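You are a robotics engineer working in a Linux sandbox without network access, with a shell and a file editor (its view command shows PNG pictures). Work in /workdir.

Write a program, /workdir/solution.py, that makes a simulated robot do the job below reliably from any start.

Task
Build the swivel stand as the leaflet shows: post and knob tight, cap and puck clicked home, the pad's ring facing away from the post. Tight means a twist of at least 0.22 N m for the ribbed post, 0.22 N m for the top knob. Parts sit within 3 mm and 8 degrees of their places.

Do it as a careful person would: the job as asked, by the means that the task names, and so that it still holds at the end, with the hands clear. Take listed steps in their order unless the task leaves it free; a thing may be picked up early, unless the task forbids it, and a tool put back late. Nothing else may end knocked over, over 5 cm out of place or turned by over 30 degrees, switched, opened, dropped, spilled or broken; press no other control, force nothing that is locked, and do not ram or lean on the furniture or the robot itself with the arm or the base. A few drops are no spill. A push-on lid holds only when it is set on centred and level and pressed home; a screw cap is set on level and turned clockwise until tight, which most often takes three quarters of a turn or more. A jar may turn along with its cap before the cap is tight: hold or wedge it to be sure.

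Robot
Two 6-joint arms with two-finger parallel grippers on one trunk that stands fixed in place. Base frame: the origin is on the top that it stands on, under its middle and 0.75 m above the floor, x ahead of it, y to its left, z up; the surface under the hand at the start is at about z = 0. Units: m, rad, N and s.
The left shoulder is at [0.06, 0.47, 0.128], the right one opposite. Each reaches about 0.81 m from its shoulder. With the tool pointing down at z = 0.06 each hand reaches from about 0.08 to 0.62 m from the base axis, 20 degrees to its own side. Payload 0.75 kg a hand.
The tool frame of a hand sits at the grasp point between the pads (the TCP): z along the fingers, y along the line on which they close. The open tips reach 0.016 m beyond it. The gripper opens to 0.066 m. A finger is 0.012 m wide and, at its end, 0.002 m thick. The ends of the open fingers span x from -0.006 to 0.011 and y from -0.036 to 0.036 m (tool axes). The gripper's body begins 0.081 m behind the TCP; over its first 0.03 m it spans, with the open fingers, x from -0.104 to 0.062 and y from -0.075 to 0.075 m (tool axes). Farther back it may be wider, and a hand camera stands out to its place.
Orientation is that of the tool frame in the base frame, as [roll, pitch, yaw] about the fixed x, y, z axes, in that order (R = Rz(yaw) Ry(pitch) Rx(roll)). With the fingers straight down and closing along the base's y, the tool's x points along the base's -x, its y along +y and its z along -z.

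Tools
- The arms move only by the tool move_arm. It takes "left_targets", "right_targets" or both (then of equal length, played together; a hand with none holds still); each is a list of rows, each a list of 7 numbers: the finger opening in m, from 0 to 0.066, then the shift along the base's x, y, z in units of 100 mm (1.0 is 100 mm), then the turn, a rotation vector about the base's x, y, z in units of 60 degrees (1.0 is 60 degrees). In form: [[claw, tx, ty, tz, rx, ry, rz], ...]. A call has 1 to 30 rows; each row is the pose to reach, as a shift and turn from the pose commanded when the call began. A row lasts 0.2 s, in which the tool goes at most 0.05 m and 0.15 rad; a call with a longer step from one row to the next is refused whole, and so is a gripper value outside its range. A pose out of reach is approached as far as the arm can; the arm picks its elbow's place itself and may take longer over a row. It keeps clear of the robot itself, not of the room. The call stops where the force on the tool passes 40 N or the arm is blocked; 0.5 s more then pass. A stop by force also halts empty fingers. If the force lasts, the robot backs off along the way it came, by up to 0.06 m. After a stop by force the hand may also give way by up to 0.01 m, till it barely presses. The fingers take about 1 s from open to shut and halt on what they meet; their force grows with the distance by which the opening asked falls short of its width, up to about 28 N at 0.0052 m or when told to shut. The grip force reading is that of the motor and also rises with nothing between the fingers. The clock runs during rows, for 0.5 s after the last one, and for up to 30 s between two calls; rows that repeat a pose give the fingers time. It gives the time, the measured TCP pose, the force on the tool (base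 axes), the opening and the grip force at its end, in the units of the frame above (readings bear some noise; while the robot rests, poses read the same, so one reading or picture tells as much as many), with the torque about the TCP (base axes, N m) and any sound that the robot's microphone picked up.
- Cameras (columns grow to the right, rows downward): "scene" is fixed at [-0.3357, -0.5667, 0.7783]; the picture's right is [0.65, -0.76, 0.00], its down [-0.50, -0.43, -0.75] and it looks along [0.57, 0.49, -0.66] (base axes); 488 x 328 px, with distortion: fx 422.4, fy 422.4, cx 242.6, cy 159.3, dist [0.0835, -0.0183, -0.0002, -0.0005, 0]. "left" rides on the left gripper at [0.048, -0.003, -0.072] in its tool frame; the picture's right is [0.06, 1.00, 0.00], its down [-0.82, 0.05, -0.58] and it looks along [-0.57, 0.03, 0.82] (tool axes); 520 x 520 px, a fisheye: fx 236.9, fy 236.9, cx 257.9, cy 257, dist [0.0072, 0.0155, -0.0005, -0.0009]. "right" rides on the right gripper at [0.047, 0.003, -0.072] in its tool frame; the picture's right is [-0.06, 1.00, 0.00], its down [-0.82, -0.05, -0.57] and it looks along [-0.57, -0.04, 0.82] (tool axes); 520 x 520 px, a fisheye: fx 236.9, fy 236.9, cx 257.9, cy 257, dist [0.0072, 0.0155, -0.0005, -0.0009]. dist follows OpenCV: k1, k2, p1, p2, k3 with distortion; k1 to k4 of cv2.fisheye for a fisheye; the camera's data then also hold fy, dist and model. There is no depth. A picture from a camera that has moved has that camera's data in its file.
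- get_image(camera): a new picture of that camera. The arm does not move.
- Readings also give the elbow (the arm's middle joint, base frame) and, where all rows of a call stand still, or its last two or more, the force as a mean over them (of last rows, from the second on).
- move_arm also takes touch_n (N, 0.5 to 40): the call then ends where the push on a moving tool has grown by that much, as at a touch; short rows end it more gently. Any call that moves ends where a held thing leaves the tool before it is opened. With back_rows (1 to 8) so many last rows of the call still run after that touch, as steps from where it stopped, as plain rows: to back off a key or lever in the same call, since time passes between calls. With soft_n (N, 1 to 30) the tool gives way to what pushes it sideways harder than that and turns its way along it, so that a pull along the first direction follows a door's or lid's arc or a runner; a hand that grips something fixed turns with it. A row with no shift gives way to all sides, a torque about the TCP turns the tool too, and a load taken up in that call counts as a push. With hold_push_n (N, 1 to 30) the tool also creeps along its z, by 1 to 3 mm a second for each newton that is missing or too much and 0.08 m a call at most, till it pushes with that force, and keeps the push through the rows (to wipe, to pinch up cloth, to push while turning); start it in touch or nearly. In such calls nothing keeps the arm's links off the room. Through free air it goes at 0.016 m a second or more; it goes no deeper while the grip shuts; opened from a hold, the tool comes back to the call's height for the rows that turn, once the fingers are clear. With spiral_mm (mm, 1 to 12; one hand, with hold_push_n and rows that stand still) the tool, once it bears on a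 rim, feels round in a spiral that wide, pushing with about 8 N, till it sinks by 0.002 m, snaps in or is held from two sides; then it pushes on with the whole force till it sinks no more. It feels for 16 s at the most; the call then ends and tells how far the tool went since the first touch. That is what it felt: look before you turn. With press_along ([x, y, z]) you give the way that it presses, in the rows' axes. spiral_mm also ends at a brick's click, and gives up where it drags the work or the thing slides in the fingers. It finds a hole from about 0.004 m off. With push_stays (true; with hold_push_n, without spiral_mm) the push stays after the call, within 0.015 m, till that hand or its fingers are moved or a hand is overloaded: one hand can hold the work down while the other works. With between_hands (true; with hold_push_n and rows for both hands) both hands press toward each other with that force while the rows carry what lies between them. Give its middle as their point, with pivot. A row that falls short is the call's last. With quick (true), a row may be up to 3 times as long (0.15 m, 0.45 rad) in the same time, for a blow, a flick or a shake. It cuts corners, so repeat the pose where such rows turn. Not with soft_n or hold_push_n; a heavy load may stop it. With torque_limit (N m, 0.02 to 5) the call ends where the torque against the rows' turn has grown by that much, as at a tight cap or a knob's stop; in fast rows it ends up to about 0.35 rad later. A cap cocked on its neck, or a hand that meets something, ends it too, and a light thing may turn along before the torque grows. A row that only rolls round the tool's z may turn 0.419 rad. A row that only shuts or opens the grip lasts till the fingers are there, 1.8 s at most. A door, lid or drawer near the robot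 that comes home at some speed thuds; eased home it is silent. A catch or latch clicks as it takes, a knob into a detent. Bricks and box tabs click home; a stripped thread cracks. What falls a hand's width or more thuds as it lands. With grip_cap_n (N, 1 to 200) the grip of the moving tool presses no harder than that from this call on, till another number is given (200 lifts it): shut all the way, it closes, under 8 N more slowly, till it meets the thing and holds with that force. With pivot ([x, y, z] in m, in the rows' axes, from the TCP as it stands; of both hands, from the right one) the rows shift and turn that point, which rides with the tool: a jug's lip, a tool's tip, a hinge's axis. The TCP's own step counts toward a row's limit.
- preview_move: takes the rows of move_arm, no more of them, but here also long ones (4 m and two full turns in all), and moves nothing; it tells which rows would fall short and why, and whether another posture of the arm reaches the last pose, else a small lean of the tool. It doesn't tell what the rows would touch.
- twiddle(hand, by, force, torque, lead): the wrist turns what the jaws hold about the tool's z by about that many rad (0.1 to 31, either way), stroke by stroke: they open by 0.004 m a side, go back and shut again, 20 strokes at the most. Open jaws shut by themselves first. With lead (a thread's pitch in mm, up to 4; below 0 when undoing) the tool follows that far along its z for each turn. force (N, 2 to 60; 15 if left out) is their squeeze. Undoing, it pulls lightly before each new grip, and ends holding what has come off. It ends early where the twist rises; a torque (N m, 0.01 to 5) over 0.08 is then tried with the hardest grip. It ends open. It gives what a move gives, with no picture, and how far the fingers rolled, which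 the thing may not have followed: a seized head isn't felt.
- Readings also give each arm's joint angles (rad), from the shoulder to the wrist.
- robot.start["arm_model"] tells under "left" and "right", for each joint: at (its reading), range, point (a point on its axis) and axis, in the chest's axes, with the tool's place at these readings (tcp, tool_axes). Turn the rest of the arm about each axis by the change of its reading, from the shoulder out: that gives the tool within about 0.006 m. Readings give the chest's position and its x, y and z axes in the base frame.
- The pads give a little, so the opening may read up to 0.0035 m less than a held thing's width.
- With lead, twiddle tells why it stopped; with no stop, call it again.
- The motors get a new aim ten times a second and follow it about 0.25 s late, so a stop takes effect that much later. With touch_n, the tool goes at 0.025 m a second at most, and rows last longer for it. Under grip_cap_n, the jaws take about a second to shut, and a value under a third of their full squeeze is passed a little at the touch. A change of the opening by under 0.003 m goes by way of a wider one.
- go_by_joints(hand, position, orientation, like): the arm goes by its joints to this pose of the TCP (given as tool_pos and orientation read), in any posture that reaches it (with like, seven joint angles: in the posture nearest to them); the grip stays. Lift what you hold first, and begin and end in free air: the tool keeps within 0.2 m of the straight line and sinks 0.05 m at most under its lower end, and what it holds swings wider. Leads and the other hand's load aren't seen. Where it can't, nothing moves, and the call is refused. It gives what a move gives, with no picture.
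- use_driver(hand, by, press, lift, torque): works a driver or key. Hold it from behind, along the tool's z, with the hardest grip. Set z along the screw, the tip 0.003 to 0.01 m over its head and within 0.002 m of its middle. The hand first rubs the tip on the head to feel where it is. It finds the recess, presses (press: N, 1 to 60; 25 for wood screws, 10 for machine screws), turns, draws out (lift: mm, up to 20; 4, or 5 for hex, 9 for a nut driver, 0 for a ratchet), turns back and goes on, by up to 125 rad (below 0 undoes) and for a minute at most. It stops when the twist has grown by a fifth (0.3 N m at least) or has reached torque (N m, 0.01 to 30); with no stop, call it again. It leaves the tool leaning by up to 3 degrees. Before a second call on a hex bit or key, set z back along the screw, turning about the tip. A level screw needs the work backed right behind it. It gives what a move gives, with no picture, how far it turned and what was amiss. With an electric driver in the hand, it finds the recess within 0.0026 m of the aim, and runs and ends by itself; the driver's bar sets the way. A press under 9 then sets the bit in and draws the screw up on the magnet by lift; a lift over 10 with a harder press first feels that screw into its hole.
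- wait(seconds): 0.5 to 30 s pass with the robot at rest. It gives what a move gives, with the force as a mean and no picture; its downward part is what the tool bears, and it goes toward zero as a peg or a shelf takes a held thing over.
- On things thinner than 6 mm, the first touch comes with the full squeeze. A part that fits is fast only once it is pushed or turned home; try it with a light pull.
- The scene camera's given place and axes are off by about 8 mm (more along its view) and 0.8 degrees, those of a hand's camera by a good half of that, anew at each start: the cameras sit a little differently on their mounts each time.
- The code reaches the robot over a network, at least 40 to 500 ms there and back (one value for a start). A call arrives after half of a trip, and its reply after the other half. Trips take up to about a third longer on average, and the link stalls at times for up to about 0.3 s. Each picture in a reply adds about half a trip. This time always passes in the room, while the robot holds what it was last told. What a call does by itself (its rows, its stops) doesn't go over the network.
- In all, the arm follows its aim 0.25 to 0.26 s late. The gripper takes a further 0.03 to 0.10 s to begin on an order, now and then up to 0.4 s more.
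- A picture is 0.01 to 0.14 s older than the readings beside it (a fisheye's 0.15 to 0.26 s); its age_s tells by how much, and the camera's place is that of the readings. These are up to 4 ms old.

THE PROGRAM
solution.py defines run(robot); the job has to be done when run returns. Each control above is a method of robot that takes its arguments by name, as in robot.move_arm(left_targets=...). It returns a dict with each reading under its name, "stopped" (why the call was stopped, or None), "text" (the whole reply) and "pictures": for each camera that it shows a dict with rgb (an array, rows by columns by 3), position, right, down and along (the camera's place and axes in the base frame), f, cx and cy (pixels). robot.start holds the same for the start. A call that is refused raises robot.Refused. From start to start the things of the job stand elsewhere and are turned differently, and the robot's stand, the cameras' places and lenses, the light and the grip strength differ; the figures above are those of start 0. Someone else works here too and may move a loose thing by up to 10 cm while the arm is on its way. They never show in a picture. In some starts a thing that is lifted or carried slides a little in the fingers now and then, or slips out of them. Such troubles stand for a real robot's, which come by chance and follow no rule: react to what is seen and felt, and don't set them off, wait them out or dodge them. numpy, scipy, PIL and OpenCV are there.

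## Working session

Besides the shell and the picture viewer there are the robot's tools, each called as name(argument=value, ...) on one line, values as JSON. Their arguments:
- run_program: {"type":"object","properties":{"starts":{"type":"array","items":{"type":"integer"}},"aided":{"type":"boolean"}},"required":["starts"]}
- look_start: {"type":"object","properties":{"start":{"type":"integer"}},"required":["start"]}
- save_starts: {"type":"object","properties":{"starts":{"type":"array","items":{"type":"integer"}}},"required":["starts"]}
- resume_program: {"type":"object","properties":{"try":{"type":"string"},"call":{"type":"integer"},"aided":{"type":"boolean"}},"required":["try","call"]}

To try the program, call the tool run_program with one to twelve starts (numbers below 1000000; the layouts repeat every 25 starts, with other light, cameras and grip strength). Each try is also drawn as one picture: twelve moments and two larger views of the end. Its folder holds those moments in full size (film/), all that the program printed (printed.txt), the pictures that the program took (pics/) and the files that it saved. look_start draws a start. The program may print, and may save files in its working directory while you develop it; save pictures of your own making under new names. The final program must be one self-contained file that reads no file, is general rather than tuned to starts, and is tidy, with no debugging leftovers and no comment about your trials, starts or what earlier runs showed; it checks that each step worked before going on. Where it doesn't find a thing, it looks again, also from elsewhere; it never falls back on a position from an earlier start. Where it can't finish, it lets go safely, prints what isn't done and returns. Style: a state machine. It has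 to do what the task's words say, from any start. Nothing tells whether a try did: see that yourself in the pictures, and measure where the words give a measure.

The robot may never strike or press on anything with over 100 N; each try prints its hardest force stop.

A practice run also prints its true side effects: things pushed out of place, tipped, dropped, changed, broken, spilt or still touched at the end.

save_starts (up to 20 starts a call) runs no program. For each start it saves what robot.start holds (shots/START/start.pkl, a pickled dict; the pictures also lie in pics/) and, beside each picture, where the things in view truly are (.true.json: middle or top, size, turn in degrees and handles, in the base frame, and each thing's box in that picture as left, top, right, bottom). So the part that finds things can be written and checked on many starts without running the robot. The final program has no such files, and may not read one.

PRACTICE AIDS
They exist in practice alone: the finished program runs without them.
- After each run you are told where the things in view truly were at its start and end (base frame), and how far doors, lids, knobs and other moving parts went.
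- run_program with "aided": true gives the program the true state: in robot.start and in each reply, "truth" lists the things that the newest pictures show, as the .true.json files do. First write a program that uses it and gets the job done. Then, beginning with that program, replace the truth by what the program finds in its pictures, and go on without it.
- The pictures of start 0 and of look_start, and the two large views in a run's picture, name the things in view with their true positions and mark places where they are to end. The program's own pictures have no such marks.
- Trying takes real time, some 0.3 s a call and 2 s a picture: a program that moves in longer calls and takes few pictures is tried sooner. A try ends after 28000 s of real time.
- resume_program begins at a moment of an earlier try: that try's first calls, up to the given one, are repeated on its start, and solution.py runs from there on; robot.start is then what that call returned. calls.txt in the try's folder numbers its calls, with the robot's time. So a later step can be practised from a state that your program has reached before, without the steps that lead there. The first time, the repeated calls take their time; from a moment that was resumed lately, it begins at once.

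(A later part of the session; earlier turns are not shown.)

run_program(starts=[193,194,195,196,197,198,199,200,201,202,203,204])

```text
start 193: the program ran to its end; ended at 1543 s after 963 calls; force stops 0; side effects: none; picture: runs/042_start193/film.png
truly, at the start (base frame, m): round base plate middle [0.206, 0.024, 0.03], turned 175.0 degrees; steel slug middle [0.31, 0.147, 0.007], turned -62.0 degrees; steel slug middle [0.375, 0.05, 0.007], turned 99.0 degrees; steel slug middle [0.09, 0.069, 0.007], turned 7.0 degrees; steel slug middle [0.436, 0.038, 0.007], turned -24.0 degrees; base cover middle [0.222, 0.397, 0.017], turned -40.0 degrees; silver trim ring middle [0.221, 0.252, 0.004], turned -77.0 degrees; white glide ring middle [0.385, -0.233, 0.004], turned 99.0 degrees; white glide ring middle [0.2, -0.316, 0.004], turned -120.0 degrees; two armed collar middle [0.299, -0.477, 0.017], turned -78.0 degrees; pinned link middle [0.565, -0.304, 0.014], turned 82.0 degrees; pad socket middle [0.268, -0.274, 0.018], turned 26.0 degrees; ring marked pad middle [0.405, -0.343, 0.069], turned -90.0 degrees; watch cradle middle [0.446, -0.15, 0.013], turned -108.0 degrees; ribbed post middle [0.283, 0.204, 0.043], turned -11.0 degrees; top knob middle [0.168, -0.116, 0.01], turned 84.0 degrees
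truly, at the end (base frame, m): round base plate middle [0.237, -0.021, 0.03], turned 160.0 degrees; base cover middle [0.238, -0.021, 0.022], turned -110.0 degrees; silver trim ring middle [0.238, -0.021, 0.043], turned -115.0 degrees; white glide ring middle [0.237, -0.02, 0.117], turned -108.0 degrees; two armed collar middle [0.253, -0.02, 0.112], turned -10.0 degrees; pinned link middle [0.231, -0.055, 0.118], turned -11.0 degrees; pad socket middle [0.187, -0.047, 0.137], turned -11.0 degrees; ring marked pad middle [0.185, -0.046, 0.196], turned -10.0 degrees; watch cradle middle [0.28, 0.014, 0.118], turned -98.0 degrees; ribbed post middle [0.237, -0.021, 0.09], turned -62.0 degrees; top knob middle [0.237, -0.021, 0.131], turned 32.0 degrees; red pin cap middle [0.275, -0.064, 0.127], turned 65.0 degrees; white watch puck middle [0.28, 0.014, 0.132], turned -153.0 degrees; spare link middle [0.32, -0.785, 0.008], turned 4.0 degrees; lead hank middle [0.461, -0.78, 0.011], turned -5.0 degrees
The post is tight, with a twist of 0.57 N m.
The knob is tight, with a twist of 0.50 N m.
The stand is built.

start 194: the program ran to its end; ended at 1496 s after 1056 calls; force stops 0; side effects: none; picture: runs/042_start194/film.png
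truly, at the start (base frame, m): round base plate middle [0.294, -0.065, 0.03], turned -8.0 degrees; steel slug middle [0.118, 0.302, 0.007], turned 90.0 degrees; steel slug middle [0.311, 0.116, 0.007], turned -49.0 degrees; steel slug middle [0.384, 0.344, 0.007], turned 47.0 degrees; steel slug middle [0.169, 0.049, 0.007], turned 144.0 degrees; base cover middle [0.271, 0.362, 0.017], turned -6.0 degrees; silver trim ring middle [0.175, -0.07, 0.004], turned -175.0 degrees; white glide ring middle [0.253, 0.073, 0.004], turned -101.0 degrees; white glide ring middle [0.406, -0.204, 0.004], turned 69.0 degrees; two armed collar middle [0.242, -0.248, 0.017], turned -156.0 degrees; pinned link middle [0.112, -0.293, 0.014], turned 169.0 degrees; pad socket middle [0.369, -0.447, 0.018], turned -117.0 degrees; ring marked pad middle [0.405, -0.343, 0.069], turned -90.0 degrees; watch cradle middle [0.267, -0.37, 0.013], turned 22.0 degrees; ribbed post middle [0.321, 0.237, 0.043], turned 147.0 degrees; top knob middle [0.412, -0.102, 0.01], turned -152.0 degrees
truly, at the end (base frame, m): round base plate middle [0.233, -0.03, 0.03], turned 11.0 degrees; base cover middle [0.232, -0.03, 0.022], turned -50.0 degrees; silver trim ring middle [0.233, -0.03, 0.043], turned 177.0 degrees; white glide ring middle [0.233, -0.03, 0.091], turned -95.0 degrees; white glide ring middle [0.233, -0.03, 0.117], turned 60.0 degrees; two armed collar middle [0.248, -0.034, 0.112], turned -23.0 degrees; pinned link middle [0.218, -0.064, 0.118], turned -23.0 degrees; pad socket middle [0.176, -0.046, 0.137], turned -23.0 degrees; ring marked pad middle [0.175, -0.045, 0.196], turned -23.0 degrees; watch cradle middle [0.282, -0.006, 0.118], turned 31.0 degrees; ribbed post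 middle [0.233, -0.03, 0.09], turned 95.0 degrees; top knob middle [0.233, -0.03, 0.131], turned -170.0 degrees; red pin cap middle [0.259, -0.081, 0.127], turned 79.0 degrees; white watch puck middle [0.282, -0.006, 0.132], turned 177.0 degrees; spare link middle [0.32, -0.785, 0.008], turned 4.0 degrees; lead hank middle [0.461, -0.78, 0.011], turned -5.0 degrees
The post is tight, with a twist of 0.63 N m.
The knob is tight, with a twist of 0.49 N m.
Setback: the cap has shifted in the fingers.
Setback: the cap has shifted in the fingers.
The stand is built.

start 195: the program ran to its end; ended at 1361 s after 935 calls; force stops 0; side effects: none; picture: runs/042_start195/film.png
truly, at the start (base frame, m): round base plate middle [0.263, 0.035, 0.03], turned -109.0 degrees; steel slug middle [0.47, -0.048, 0.007], turned -80.0 degrees; steel slug middle [0.222, 0.228, 0.007], turned -14.0 degrees; steel slug middle [0.134, 0.071, 0.007], turned 153.0 degrees; steel slug middle [0.416, 0.145, 0.007], turned 179.0 degrees; base cover middle [0.235, 0.401, 0.017], turned 169.0 degrees; silver trim ring middle [0.144, 0.187, 0.004], turned -163.0 degrees; white glide ring middle [0.124, -0.217, 0.004], turned -174.0 degrees; white glide ring middle [0.381, -0.207, 0.004], turned 124.0 degrees; two armed collar middle [0.274, -0.17, 0.017], turned 122.0 degrees; pinned link middle [0.25, -0.315, 0.014], turned -102.0 degrees; pad socket middle [0.214, -0.456, 0.018], turned 36.0 degrees; ring marked pad middle [0.405, -0.343, 0.069], turned -90.0 degrees; watch cradle middle [0.34, -0.452, 0.013], turned 82.0 degrees; ribbed post middle [0.387, 0.212, 0.043], turned -132.0 degrees; top knob middle [0.427, 0.04, 0.01], turned -34.0 degrees
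truly, at the end (base frame, m): round base plate middle [0.209, -0.005, 0.03], turned -122.0 degrees; base cover middle [0.209, -0.004, 0.022], turned 112.0 degrees; silver trim ring middle [0.21, -0.005, 0.043], turned -166.0 degrees; white glide ring middle [0.209, -0.005, 0.091], turned -171.0 degrees; white glide ring middle [0.209, -0.005, 0.117], turned 104.0 degrees; two armed collar middle [0.224, -0.003, 0.112], turned -4.0 degrees; pinned link middle [0.206, -0.042, 0.118], turned -3.0 degrees; pad socket middle [0.161, -0.04, 0.137], turned -3.0 degrees; ring marked pad middle [0.159, -0.04, 0.196], turned -4.0 degrees; watch cradle middle [0.247, 0.035, 0.118], turned 152.0 degrees; ribbed post middle [0.209, -0.005, 0.09], turned 167.0 degrees; top knob middle [0.209, -0.005, 0.131], turned -67.0 degrees; red pin cap middle [0.25, -0.044, 0.127], turned 159.0 degrees; white watch puck middle [0.247, 0.035, 0.132], turned -101.0 degrees; spare link middle [0.32, -0.785, 0.008], turned 4.0 degrees; lead hank middle [0.461, -0.78, 0.011], turned -5.0 degrees
The post is tight, with a twist of 0.41 N m.
The knob is tight, with a twist of 0.42 N m.
The stand is built.

start 196: the program ran to its end; ended at 1292 s after 952 calls; force stops 0; side effects: none; picture: runs/042_start196/film.png
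truly, at the start (base frame, m): round base plate middle [0.189, -0.003, 0.03], turned 24.0 degrees; steel slug middle [0.391, -0.014, 0.007], turned 62.0 degrees; steel slug middle [0.234, 0.241, 0.007], turned 168.0 degrees; steel slug middle [0.2, -0.134, 0.007], turned 100.0 degrees; steel slug middle [0.326, 0.171, 0.007], turned 52.0 degrees; base cover middle [0.241, 0.392, 0.017], turned 179.0 degrees; silver trim ring middle [0.108, 0.143, 0.004], turned -22.0 degrees; white glide ring middle [0.417, -0.113, 0.004], turned -124.0 degrees; white glide ring middle [0.568, -0.27, 0.004], turned -102.0 degrees; two armed collar middle [0.327, -0.229, 0.017], turned 29.0 degrees; pinned link middle [0.284, -0.36, 0.014], turned 23.0 degrees; pad socket middle [0.462, -0.386, 0.018], turned 124.0 degrees; ring marked pad middle [0.405, -0.393, 0.069], turned -90.0 degrees; watch cradle middle [0.133, -0.215, 0.013], turned -30.0 degrees; ribbed post middle [0.427, 0.292, 0.043], turned 96.0 degrees; top knob middle [0.36, 0.046, 0.01], turned 153.0 degrees
truly, at the end (base frame, m): round base plate middle [0.209, -0.007, 0.03], turned 18.0 degrees; base cover middle [0.209, -0.006, 0.022], turned 111.0 degrees; silver trim ring middle [0.209, -0.006, 0.043], turned -17.0 degrees; white glide ring middle [0.209, -0.007, 0.091], turned -112.0 degrees; white glide ring middle [0.209, -0.006, 0.117], turned 24.0 degrees; two armed collar middle [0.225, -0.006, 0.112], turned -9.0 degrees; pinned link middle [0.204, -0.042, 0.118], turned -9.0 degrees; pad socket middle [0.158, -0.036, 0.136], turned -9.0 degrees; ring marked pad middle [0.156, -0.036, 0.194], turned -9.0 degrees; watch cradle middle [0.251, 0.03, 0.118], turned 20.0 degrees; ribbed post middle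 [0.209, -0.007, 0.09], turned 48.0 degrees; top knob middle [0.209, -0.007, 0.131], turned 122.0 degrees; red pin cap middle [0.247, -0.049, 0.127], turned -170.0 degrees; white watch puck middle [0.251, 0.03, 0.132], turned 11.0 degrees; spare link middle [0.32, -0.835, 0.008], turned 4.0 degrees
Setback: the slug is not where it was.
The post is tight, with a twist of 0.71 N m.
The knob is tight, with a twist of 0.81 N m.
The stand is built.

start 197: the program ran to its end; ended at 1574 s after 1010 calls; force stops 0; side effects: none; picture: runs/042_start197/film.png
truly, at the start (base frame, m): round base plate middle [0.348, 0.006, 0.03], turned 153.0 degrees; steel slug middle [0.449, 0.125, 0.007], turned -85.0 degrees; steel slug middle [0.274, 0.23, 0.007], turned 171.0 degrees; steel slug middle [0.211, 0.051, 0.007], turned -15.0 degrees; steel slug middle [0.137, 0.077, 0.007], turned -165.0 degrees; base cover middle [0.356, 0.413, 0.017], turned 105.0 degrees; silver trim ring middle [0.326, 0.134, 0.004], turned 175.0 degrees; white glide ring middle [0.322, -0.213, 0.004], turned 141.0 degrees; white glide ring middle [0.214, 0.174, 0.004], turned 66.0 degrees; two armed collar middle [0.144, -0.286, 0.017], turned 65.0 degrees; pinned link middle [0.144, -0.136, 0.014], turned 113.0 degrees; pad socket middle [0.217, -0.164, 0.018], turned 5.0 degrees; ring marked pad middle [0.405, -0.343, 0.069], turned -90.0 degrees; watch cradle middle [0.322, -0.466, 0.013], turned 47.0 degrees; ribbed post middle [0.447, 0.251, 0.043], turned 123.0 degrees; top knob middle [0.134, 0.012, 0.01], turned -107.0 degrees
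truly, at the end (base frame, m): round base plate middle [0.257, -0.021, 0.03], turned 131.0 degrees; base cover middle [0.256, -0.02, 0.022], turned 37.0 degrees; silver trim ring middle [0.256, -0.02, 0.043], turned 145.0 degrees; white glide ring middle [0.257, -0.02, 0.117], turned 147.0 degrees; two armed collar middle [0.273, -0.021, 0.112], turned -13.0 degrees; pinned link middle [0.249, -0.055, 0.118], turned -13.0 degrees; pad socket middle [0.205, -0.045, 0.137], turned 167.0 degrees; ring marked pad middle [0.203, -0.045, 0.196], turned -13.0 degrees; watch cradle middle [0.301, 0.013, 0.118], turned 64.0 degrees; ribbed post middle [0.257, -0.021, 0.09], turned 73.0 degrees; top knob middle [0.257, -0.021, 0.131], turned -144.0 degrees; red pin cap middle [0.292, -0.065, 0.127], turned 163.0 degrees; white watch puck middle [0.301, 0.013, 0.132], turned -27.0 degrees; spare link middle [0.32, -0.785, 0.008], turned 4.0 degrees; lead hank middle [0.461, -0.78, 0.011], turned -5.0 degrees
The post is tight, with a twist of 0.56 N m.
The knob is tight, with a twist of 0.46 N m.
The stand is built.

start 198: the program ran to its end; ended at 1384 s after 995 calls; force stops 0; side effects: none; picture: runs/042_start198/film.png
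truly, at the start (base frame, m): round base plate middle [0.407, 0.001, 0.03], turned 107.0 degrees; steel slug middle [0.255, 0.018, 0.007], turned 112.0 degrees; steel slug middle [0.229, 0.208, 0.007], turned -74.0 degrees; steel slug middle [0.356, 0.183, 0.007], turned 75.0 degrees; steel slug middle [0.155, -0.013, 0.007], turned 146.0 degrees; base cover middle [0.225, 0.458, 0.017], turned -94.0 degrees; silver trim ring middle [0.108, 0.22, 0.004], turned -129.0 degrees; white glide ring middle [0.2, -0.116, 0.004], turned -86.0 degrees; white glide ring middle [0.52, -0.255, 0.004], turned -6.0 degrees; two armed collar middle [0.283, -0.194, 0.017], turned -90.0 degrees; pinned link middle [0.195, -0.314, 0.014], turned 62.0 degrees; pad socket middle [0.48, -0.403, 0.018], turned 124.0 degrees; ring marked pad middle [0.405, -0.343, 0.069], turned -90.0 degrees; watch cradle middle [0.373, -0.21, 0.013], turned -43.0 degrees; ribbed post middle [0.291, 0.201, 0.043], turned -76.0 degrees; top knob middle [0.253, 0.128, 0.01], turned -95.0 degrees
truly, at the end (base frame, m): round base plate middle [0.178, 0.012, 0.03], turned 87.0 degrees; base cover middle [0.178, 0.012, 0.022], turned -167.0 degrees; silver trim ring middle [0.178, 0.012, 0.043], turned -132.0 degrees; white glide ring middle [0.178, 0.012, 0.117], turned -22.0 degrees; two armed collar middle [0.194, 0.011, 0.112], turned -15.0 degrees; pinned link middle [0.168, -0.021, 0.118], turned -17.0 degrees; pad socket middle [0.125, -0.008, 0.137], turned 164.0 degrees; ring marked pad middle [0.124, -0.008, 0.196], turned -16.0 degrees; watch cradle middle [0.223, 0.043, 0.118], turned -11.0 degrees; ribbed post middle [0.178, 0.012, 0.09], turned -119.0 degrees; top knob middle [0.178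, 0.012, 0.131], turned -129.0 degrees; red pin cap middle [0.211, -0.034, 0.127], turned 130.0 degrees; white watch puck middle [0.223, 0.043, 0.132], turned 4.0 degrees; spare link middle [0.32, -0.785, 0.008], turned 4.0 degrees; lead hank middle [0.461, -0.78, 0.011], turned -5.0 degrees
Setback: the cover is not where it was.
The post is tight, with a twist of 0.34 N m.
The knob is tight, with a twist of 0.34 N m.
The stand is built.

start 199: the program ran to its end; ended at 1678 s after 985 calls; force stops 0; side effects: none; picture: runs/042_start199/film.png
truly, at the start (base frame, m): round base plate middle [0.342, 0.062, 0.03], turned -97.0 degrees; steel slug middle [0.45, 0.286, 0.007], turned -2.0 degrees; steel slug middle [0.075, 0.093, 0.007], turned -64.0 degrees; steel slug middle [0.377, -0.094, 0.007], turned 67.0 degrees; steel slug middle [0.175, -0.033, 0.007], turned 106.0 degrees; base cover middle [0.334, 0.346, 0.017], turned -167.0 degrees; silver trim ring middle [0.174, 0.176, 0.004], turned -22.0 degrees; white glide ring middle [0.237, -0.092, 0.004], turned 83.0 degrees; white glide ring middle [0.418, -0.185, 0.004], turned 49.0 degrees; two armed collar middle [0.552, -0.306, 0.017], turned -103.0 degrees; pinned link middle [0.307, -0.419, 0.014], turned -30.0 degrees; pad socket middle [0.387, -0.261, 0.018], turned 42.0 degrees; ring marked pad middle [0.405, -0.343, 0.069], turned -90.0 degrees; watch cradle middle [0.298, -0.321, 0.013], turned 57.0 degrees; ribbed post middle [0.196, 0.336, 0.043], turned -177.0 degrees; top knob middle [0.136, -0.277, 0.01], turned -4.0 degrees
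truly, at the end (base frame, m): round base plate middle [0.209, -0.016, 0.03], turned -124.0 degrees; base cover middle [0.209, -0.015, 0.022], turned 136.0 degrees; silver trim ring middle [0.209, -0.016, 0.043], turned -32.0 degrees; white glide ring middle [0.209, -0.016, 0.117], turned 52.0 degrees; two armed collar middle [0.225, -0.019, 0.112], turned -21.0 degrees; pinned link middle [0.197, -0.049, 0.118], turned -22.0 degrees; pad socket middle [0.155, -0.032, 0.137], turned 158.0 degrees; ring marked pad middle [0.154, -0.032, 0.196], turned -21.0 degrees; watch cradle middle [0.258, 0.011, 0.118], turned 36.0 degrees; ribbed post middle [0.209, -0.016, 0.09], turned 104.0 degrees; top knob middle [0.209, -0.016, 0.131], turned -18.0 degrees; red pin cap middle [0.238, -0.065, 0.127], turned 58.0 degrees; white watch puck middle [0.258, 0.011, 0.132], turned -75.0 degrees; spare link middle [0.32, -0.785, 0.008], turned 4.0 degrees; lead hank middle [0.461, -0.78, 0.011], turned -5.0 degrees
Setback: the glide is not where it was.
The post is tight, with a twist of 0.42 N m.
The knob is tight, with a twist of 0.34 N m.
The stand is built.

start 200: the program ran to its end; ended at 1760 s after 986 calls; force stops 0; side effects: none; picture: runs/042_start200/film.png
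truly, at the start (base frame, m): round base plate middle [0.176, 0.155, 0.03], turned -30.0 degrees; steel slug middle [0.379, 0.02, 0.007], turned -6.0 degrees; steel slug middle [0.446, 0.084, 0.007], turned 88.0 degrees; steel slug middle [0.316, 0.169, 0.007], turned -134.0 degrees; steel slug middle [0.3, 0.231, 0.007], turned 4.0 degrees; base cover middle [0.227, 0.424, 0.017], turned 110.0 degrees; silver trim ring middle [0.297, -0.039, 0.004], turned 21.0 degrees; white glide ring middle [0.224, -0.02, 0.004], turned -34.0 degrees; white glide ring middle [0.373, -0.062, 0.004], turned 168.0 degrees; two armed collar middle [0.288, -0.217, 0.017], turned 165.0 degrees; pinned link middle [0.536, -0.378, 0.014], turned -73.0 degrees; pad socket middle [0.2, -0.091, 0.018], turned -76.0 degrees; ring marked pad middle [0.405, -0.343, 0.069], turned -90.0 degrees; watch cradle middle [0.198, -0.247, 0.013], turned 81.0 degrees; ribbed post middle [0.318, 0.045, 0.043], turned 18.0 degrees; top knob middle [0.44, -0.175, 0.01], turned 149.0 degrees
truly, at the end (base frame, m): round base plate middle [0.182, -0.015, 0.03], turned -36.0 degrees; base cover middle [0.182, -0.014, 0.022], turned 39.0 degrees; silver trim ring middle [0.182, -0.014, 0.043], turned 57.0 degrees; white glide ring middle [0.182, -0.014, 0.117], turned -179.0 degrees; two armed collar middle [0.198, -0.017, 0.112], turned -19.0 degrees; pinned link middle [0.17, -0.05, 0.118], turned -17.0 degrees; pad socket middle [0.127, -0.036, 0.137], turned 161.0 degrees; ring marked pad middle [0.126, -0.036, 0.196], turned -19.0 degrees; watch cradle middle [0.23, 0.014, 0.118], turned 94.0 degrees; ribbed post middle [0.182, -0.015, 0.09], turned -19.0 degrees; top knob middle [0.182, -0.015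, 0.131], turned 158.0 degrees; red pin cap middle [0.212, -0.063, 0.127], turned 1.0 degrees; white watch puck middle [0.23, 0.014, 0.132], turned 148.0 degrees; spare link middle [0.32, -0.785, 0.008], turned 4.0 degrees; lead hank middle [0.461, -0.78, 0.011], turned -5.0 degrees
Setback: the plate is not where it was.
The post is tight, with a twist of 0.42 N m.
The knob is tight, with a twist of 0.43 N m.
Setback: the right arm stopped in row 16 (right hand): the held thing left the tool; the commanded pose is now the measured one.
The stand is built.

start 201: the program ran to its end; ended at 1480 s after 958 calls; force stops 0; side effects: none; picture: runs/042_start201/film.png
truly, at the start (base frame, m): round base plate middle [0.392, 0.036, 0.03], turned 174.0 degrees; steel slug middle [0.208, 0.173, 0.007], turned -177.0 degrees; steel slug middle [0.262, 0.221, 0.007], turned -149.0 degrees; steel slug middle [0.262, 0.115, 0.007], turned 103.0 degrees; steel slug middle [0.151, 0.007, 0.007], turned 18.0 degrees; base cover middle [0.309, 0.423, 0.017], turned 131.0 degrees; silver trim ring middle [0.275, 0.286, 0.004], turned 152.0 degrees; white glide ring middle [0.083, -0.117, 0.004], turned 90.0 degrees; white glide ring middle [0.449, -0.227, 0.004], turned -179.0 degrees; two armed collar middle [0.315, -0.166, 0.017], turned 130.0 degrees; pinned link middle [0.208, -0.395, 0.014], turned -108.0 degrees; pad socket middle [0.41, -0.083, 0.018], turned -64.0 degrees; ring marked pad middle [0.405, -0.343, 0.069], turned -90.0 degrees; watch cradle middle [0.52, -0.333, 0.013], turned 179.0 degrees; ribbed post middle [0.117, 0.181, 0.043], turned 135.0 degrees; top knob middle [0.331, -0.276, 0.01], turned -149.0 degrees
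truly, at the end (base frame, m): round base plate middle [0.252, -0.015, 0.03], turned 163.0 degrees; base cover middle [0.252, -0.016, 0.022], turned 81.0 degrees; silver trim ring middle [0.252, -0.016, 0.043], turned 117.0 degrees; white glide ring middle [0.252, -0.015, 0.091], turned 60.0 degrees; white glide ring middle [0.252, -0.016, 0.117], turned 149.0 degrees; two armed collar middle [0.268, -0.016, 0.112], turned -14.0 degrees; pinned link middle [0.244, -0.051, 0.118], turned -14.0 degrees; pad socket middle [0.2, -0.04, 0.137], turned -14.0 degrees; ring marked pad middle [0.199, -0.04, 0.196], turned -14.0 degrees; watch cradle middle [0.297, 0.017, 0.118], turned 135.0 degrees; ribbed post middle [0.252, -0.015, 0.09], turned 134.0 degrees; top knob middle [0.252, -0.015, 0.131], turned 101.0 degrees; red pin cap middle [0.287, -0.061, 0.127], turned 45.0 degrees; white watch puck middle [0.297, 0.017, 0.132], turned -81.0 degrees; spare link middle [0.32, -0.785, 0.008], turned 4.0 degrees; lead hank middle [0.461, -0.78, 0.011], turned -5.0 degrees
The post is tight, with a twist of 0.39 N m.
The knob is tight, with a twist of 0.52 N m.
The stand is built.

start 202: the program ran to its end; ended at 1624 s after 969 calls; force stops 0; side effects: none; picture: runs/042_start202/film.png
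truly, at the start (base frame, m): round base plate middle [0.35, -0.02, 0.03], turned 176.0 degrees; steel slug middle [0.414, 0.213, 0.007], turned 89.0 degrees; steel slug middle [0.453, 0.261, 0.007], turned 67.0 degrees; steel slug middle [0.126, 0.004, 0.007], turned -96.0 degrees; steel slug middle [0.228, 0.113, 0.007], turned -94.0 degrees; base cover middle [0.209, 0.365, 0.017], turned 97.0 degrees; silver trim ring middle [0.165, -0.092, 0.004], turned -109.0 degrees; white glide ring middle [0.329, -0.26, 0.004], turned -33.0 degrees; white glide ring middle [0.237, -0.13, 0.004], turned 16.0 degrees; two armed collar middle [0.535, -0.32, 0.017], turned -44.0 degrees; pinned link middle [0.451, -0.53, 0.014], turned -125.0 degrees; pad socket middle [0.434, -0.166, 0.018], turned 120.0 degrees; ring marked pad middle [0.405, -0.393, 0.069], turned -90.0 degrees; watch cradle middle [0.141, -0.361, 0.013], turned 30.0 degrees; ribbed post middle [0.365, 0.129, 0.043], turned -168.0 degrees; top knob middle [0.119, -0.283, 0.01], turned -90.0 degrees
truly, at the end (base frame, m): round base plate middle [0.243, -0.015, 0.03], turned -156.0 degrees; base cover middle [0.243, -0.016, 0.022], turned -8.0 degrees; silver trim ring middle [0.244, -0.015, 0.043], turned -112.0 degrees; white glide ring middle [0.243, -0.016, 0.117], turned -6.0 degrees; white glide ring middle [0.244, -0.015, 0.091], turned 18.0 degrees; two armed collar middle [0.259, -0.019, 0.112], turned -24.0 degrees; pinned link middle [0.228, -0.049, 0.118], turned -23.0 degrees; pad socket middle [0.186, -0.032, 0.137], turned 157.0 degrees; ring marked pad middle [0.185, -0.031, 0.196], turned -23.0 degrees; watch cradle middle [0.293, 0.008, 0.118], turned -54.0 degrees; ribbed post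 middle [0.243, -0.015, 0.09], turned 143.0 degrees; top knob middle [0.243, -0.015, 0.131], turned -121.0 degrees; red pin cap middle [0.269, -0.066, 0.127], turned 95.0 degrees; white watch puck middle [0.293, 0.008, 0.132], turned -39.0 degrees; spare link middle [0.32, -0.835, 0.008], turned 4.0 degrees; lead hank middle [0.461, -0.83, 0.011], turned -5.0 degrees
Setback: the plate is not where it was.
The post is tight, with a twist of 0.39 N m.
The knob is tight, with a twist of 0.37 N m.
The stand is built.

start 203: the program ran to its end; ended at 1603 s after 1048 calls; force stops 0; side effects: none; picture: runs/042_start203/film.png
truly, at the start (base frame, m): round base plate middle [0.311, 0.035, 0.03], turned 32.0 degrees; steel slug middle [0.307, 0.328, 0.007], turned -65.0 degrees; steel slug middle [0.535, 0.278, 0.007], turned 54.0 degrees; steel slug middle [0.296, 0.173, 0.007], turned -87.0 degrees; steel slug middle [0.398, 0.226, 0.007], turned 150.0 degrees; base cover middle [0.435, 0.455, 0.017], turned -177.0 degrees; silver trim ring middle [0.189, 0.329, 0.004], turned -164.0 degrees; white glide ring middle [0.115, -0.06, 0.004], turned -65.0 degrees; white glide ring middle [0.271, 0.252, 0.004], turned 104.0 degrees; two armed collar middle [0.296, -0.169, 0.017], turned -62.0 degrees; pinned link middle [0.203, -0.209, 0.014], turned -92.0 degrees; pad socket middle [0.399, -0.118, 0.018], turned -20.0 degrees; ring marked pad middle [0.405, -0.343, 0.069], turned -90.0 degrees; watch cradle middle [0.136, -0.336, 0.013], turned -93.0 degrees; ribbed post middle [0.167, 0.098, 0.043], turned 104.0 degrees; top knob middle [0.317, -0.32, 0.01], turned -106.0 degrees
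truly, at the end (base frame, m): round base plate middle [0.236, -0.011, 0.03], turned 24.0 degrees; base cover middle [0.237, -0.01, 0.022], turned 115.0 degrees; silver trim ring middle [0.236, -0.011, 0.043], turned 159.0 degrees; white glide ring middle [0.237, -0.01, 0.091], turned -101.0 degrees; white glide ring middle [0.237, -0.01, 0.117], turned 82.0 degrees; two armed collar middle [0.252, -0.014, 0.112], turned -23.0 degrees; pinned link middle [0.223, -0.042, 0.118], turned -25.0 degrees; pad socket middle [0.182, -0.023, 0.137], turned -25.0 degrees; ring marked pad middle [0.181, -0.022, 0.196], turned -25.0 degrees; watch cradle middle [0.286, 0.014, 0.118], turned 66.0 degrees; ribbed post middle [0.236, -0.011, 0.09], turned 92.0 degrees; top knob middle [0.236, -0.011, 0.131], turned 132.0 degrees; red pin cap middle [0.263, -0.061, 0.127], turned -166.0 degrees; white watch puck middle [0.286, 0.014, 0.132], turned -68.0 degrees; spare link middle [0.32, -0.785, 0.008], turned 4.0 degrees; lead hank middle [0.461, -0.78, 0.011], turned -5.0 degrees
The post is tight, with a twist of 0.47 N m.
The knob is tight, with a twist of 0.34 N m.
Setback: the cap has shifted in the fingers.
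Setback: the cap has shifted in the fingers.
The stand is built.

start 204: the program ran to its end; ended at 1730 s after 1039 calls; force stops 0; side effects: none; picture: runs/042_start204/film.png
truly, at the start (base frame, m): round base plate middle [0.308, 0.009, 0.03], turned -91.0 degrees; steel slug middle [0.365, 0.389, 0.007], turned 8.0 degrees; steel slug middle [0.145, 0.102, 0.007], turned 26.0 degrees; steel slug middle [0.202, 0.021, 0.007], turned 128.0 degrees; steel slug middle [0.436, 0.137, 0.007], turned 116.0 degrees; base cover middle [0.133, 0.313, 0.017], turned -105.0 degrees; silver trim ring middle [0.316, 0.125, 0.004], turned 117.0 degrees; white glide ring middle [0.111, -0.282, 0.004], turned -32.0 degrees; white glide ring middle [0.122, -0.041, 0.004], turned 86.0 degrees; two armed collar middle [0.477, -0.23, 0.017], turned -89.0 degrees; pinned link middle [0.325, -0.262, 0.014], turned 24.0 degrees; pad socket middle [0.413, -0.121, 0.018], turned -173.0 degrees; ring marked pad middle [0.405, -0.393, 0.069], turned -90.0 degrees; watch cradle middle [0.242, -0.384, 0.013], turned -29.0 degrees; ribbed post middle [0.427, 0.362, 0.043], turned 66.0 degrees; top knob middle [0.262, -0.141, 0.01], turned 38.0 degrees
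truly, at the end (base frame, m): round base plate middle [0.243, -0.022, 0.03], turned -81.0 degrees; base cover middle [0.243, -0.022, 0.022], turned -51.0 degrees; silver trim ring middle [0.243, -0.022, 0.043], turned 98.0 degrees; white glide ring middle [0.243, -0.022, 0.117], turned -54.0 degrees; two armed collar middle [0.258, -0.026, 0.112], turned -27.0 degrees; pinned link middle [0.226, -0.053, 0.118], turned -28.0 degrees; pad socket middle [0.187, -0.032, 0.137], turned 152.0 degrees; ring marked pad middle [0.186, -0.032, 0.196], turned -27.0 degrees; watch cradle middle [0.294, -0.001, 0.118], turned -17.0 degrees; ribbed post middle [0.243, -0.022, 0.09], turned -13.0 degrees; top knob middle [0.243, -0.022, 0.131], turned 153.0 degrees; red pin cap middle [0.266, -0.074, 0.127], turned 170.0 degrees; white watch puck middle [0.294, -0.001, 0.132], turned 12.0 degrees; spare link middle [0.32, -0.835, 0.008], turned 4.0 degrees
Setback: the plate is not where it was.
The post is tight, with a twist of 0.36 N m.
The knob is tight, with a twist of 0.36 N m.
Setback: the cap has shifted in the fingers.
Setback: the cap has shifted in the fingers.
The stand is built.
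```

```bash
cd /workdir; export OPENBLAS_NUM_THREADS=1; cat tmp/endv.py; python tmp/endv.py 042
```

```text
import sys,glob,cv2,numpy as np,os,json
run=sys.argv[1]
def pics(d): return sorted((int(os.path.basename(f).split('_')[0]),f) for f in glob.glob(f'{d}/pics/*.png') if 'scene' not in f)
def upright(f,target,size,n=210):
    c=json.load(open(f[:-3]+'json')); eye=np.array(c['position']); R=np.stack([c['right'],c['down'],c['along']],1)
    z=np.array(target)-eye; dist=np.linalg.norm(z); z/=dist; x=np.cross(z,[0,0,1.]); x/=np.linalg.norm(x); y=np.cross(z,x)
    u,v=np.meshgrid(*[np.linspace(-1,1,n)*size/dist]*2); r=(z+u[...,None]*x+v[...,None]*y)@R
    th=np.arctan2(np.hypot(r[...,0],r[...,1]),r[...,2]); k=c['dist']; d=th*(1+k[0]*th**2+k[1]*th**4+k[2]*th**6+k[3]*th**8)/np.hypot(r[...,0],r[...,1])
    im=cv2.remap(cv2.imread(f),(c['f']*d*r[...,0]+c['cx']).astype('f'),(c['f']*d*r[...,1]+c['cy']).astype('f'),cv2.INTER_CUBIC)
    return (255*(im/255.)**.7).astype(np.uint8)
if __name__=='__main__':
    ims=[]
    for d in sorted(glob.glob(f'runs/{run}_start*')):
        P=pics(d); e=cv2.imread(sorted(glob.glob(d+'/film/*.png'))[-1])[160:300,225:365]
        e=cv2.resize((255*(e/255.)**.7).astype(np.uint8),(210,210),interpolation=cv2.INTER_CUBIC); cv2.putText(e,d[-3:],(3,15),0,.5,(0,0,255))
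        side=min(P[-2:],key=lambda p:json.load(open(p[1][:-3]+'json'))['position'][2])
        ims+=[e,upright(side[1],(0.19,-0.02,0.13),0.15)]
    while len(ims)%6: ims.append(0*e)
    cv2.imwrite('tmp/a.png',np.vstack([np.hstack(ims[i:i+6]) for i in range(0,len(ims),6)]))
```

View /workdir/tmp/a.png

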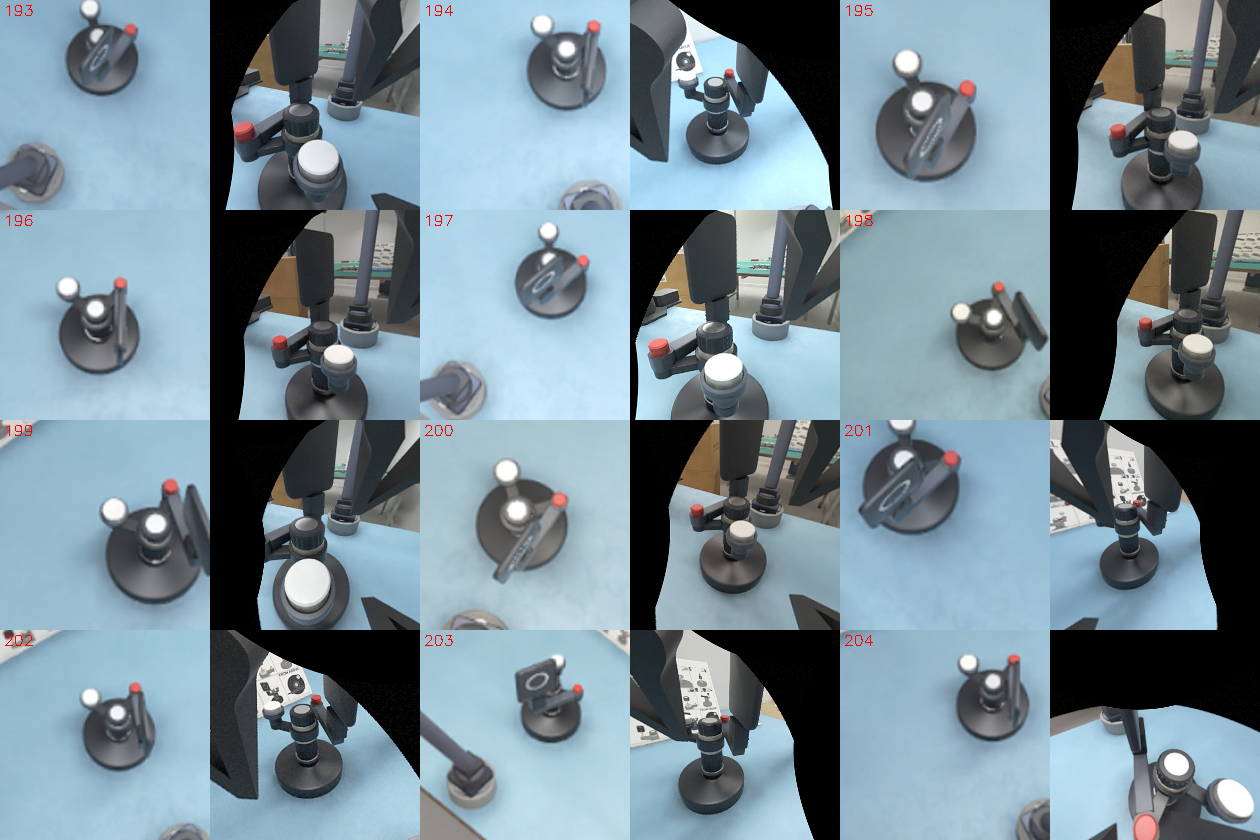

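```bash
cd /workdir; ls runs/042_start200; head -c 600 runs/042_start200/calls.txt; echo; grep -n "left the tool" runs/042_start200/calls.txt | cut -c1-300; for d in runs/042_start*; do echo $d $(grep -c -i "pop" $d/calls.txt) $(grep -c -i "snap" $d/calls.txt) $(grep -c -i "thud" $d/calls.txt); done; cat runs/042_start200/printed.txt | cut -c1-200
```

```text
calls.txt
film
film.png
pics
printed.txt
solution.py
1 1.6 s go_by_joints
2 5.1 s move_arm
3 6.3 s go_by_joints
4 10.4 s move_arm
5 10.8 s get_image
6 14.0 s move_arm
7 14.4 s get_image
8 18.0 s move_arm
9 18.4 s get_image
10 22.4 s move_arm
11 22.8 s get_image
12 26.9 s move_arm
13 27.4 s get_image
14 30.9 s move_arm
15 31.3 s get_image
16 35.3 s move_arm
17 35.7 s get_image
18 39.3 s move_arm
19 39.7 s get_image
20 43.6 s move_arm
21 47.7 s move_arm
22 48.1 s get_image
23 51.3 s move_arm
24 51.7 s get_image
25 55.3 s move_arm
26 55.6 s get_image
27 59.6 s move_arm
28 60.0 s get_image
29 64.2 s move_arm
30 64.6 s get_image
31 68.2 s move_arm
32
runs/042_start193 0 0 0
runs/042_start194 0 0 0
runs/042_start195 0 0 0
runs/042_start196 0 0 0
runs/042_start197 0 0 0
runs/042_start198 0 0 0
runs/042_start199 0 0 0
runs/042_start200 0 0 0
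runs/042_start201 0 0 0
runs/042_start202 0 0 0
runs/042_start203 0 0 0
runs/042_start204 0 0 0
Setback: the plate is not where it was.
The post is tight, with a twist of 0.42 N m.
The knob is tight, with a twist of 0.43 N m.
Setback: the right arm stopped in row 16 (right hand): the held thing left the tool; the commanded pose is now the measured one.
The stand is built.
```

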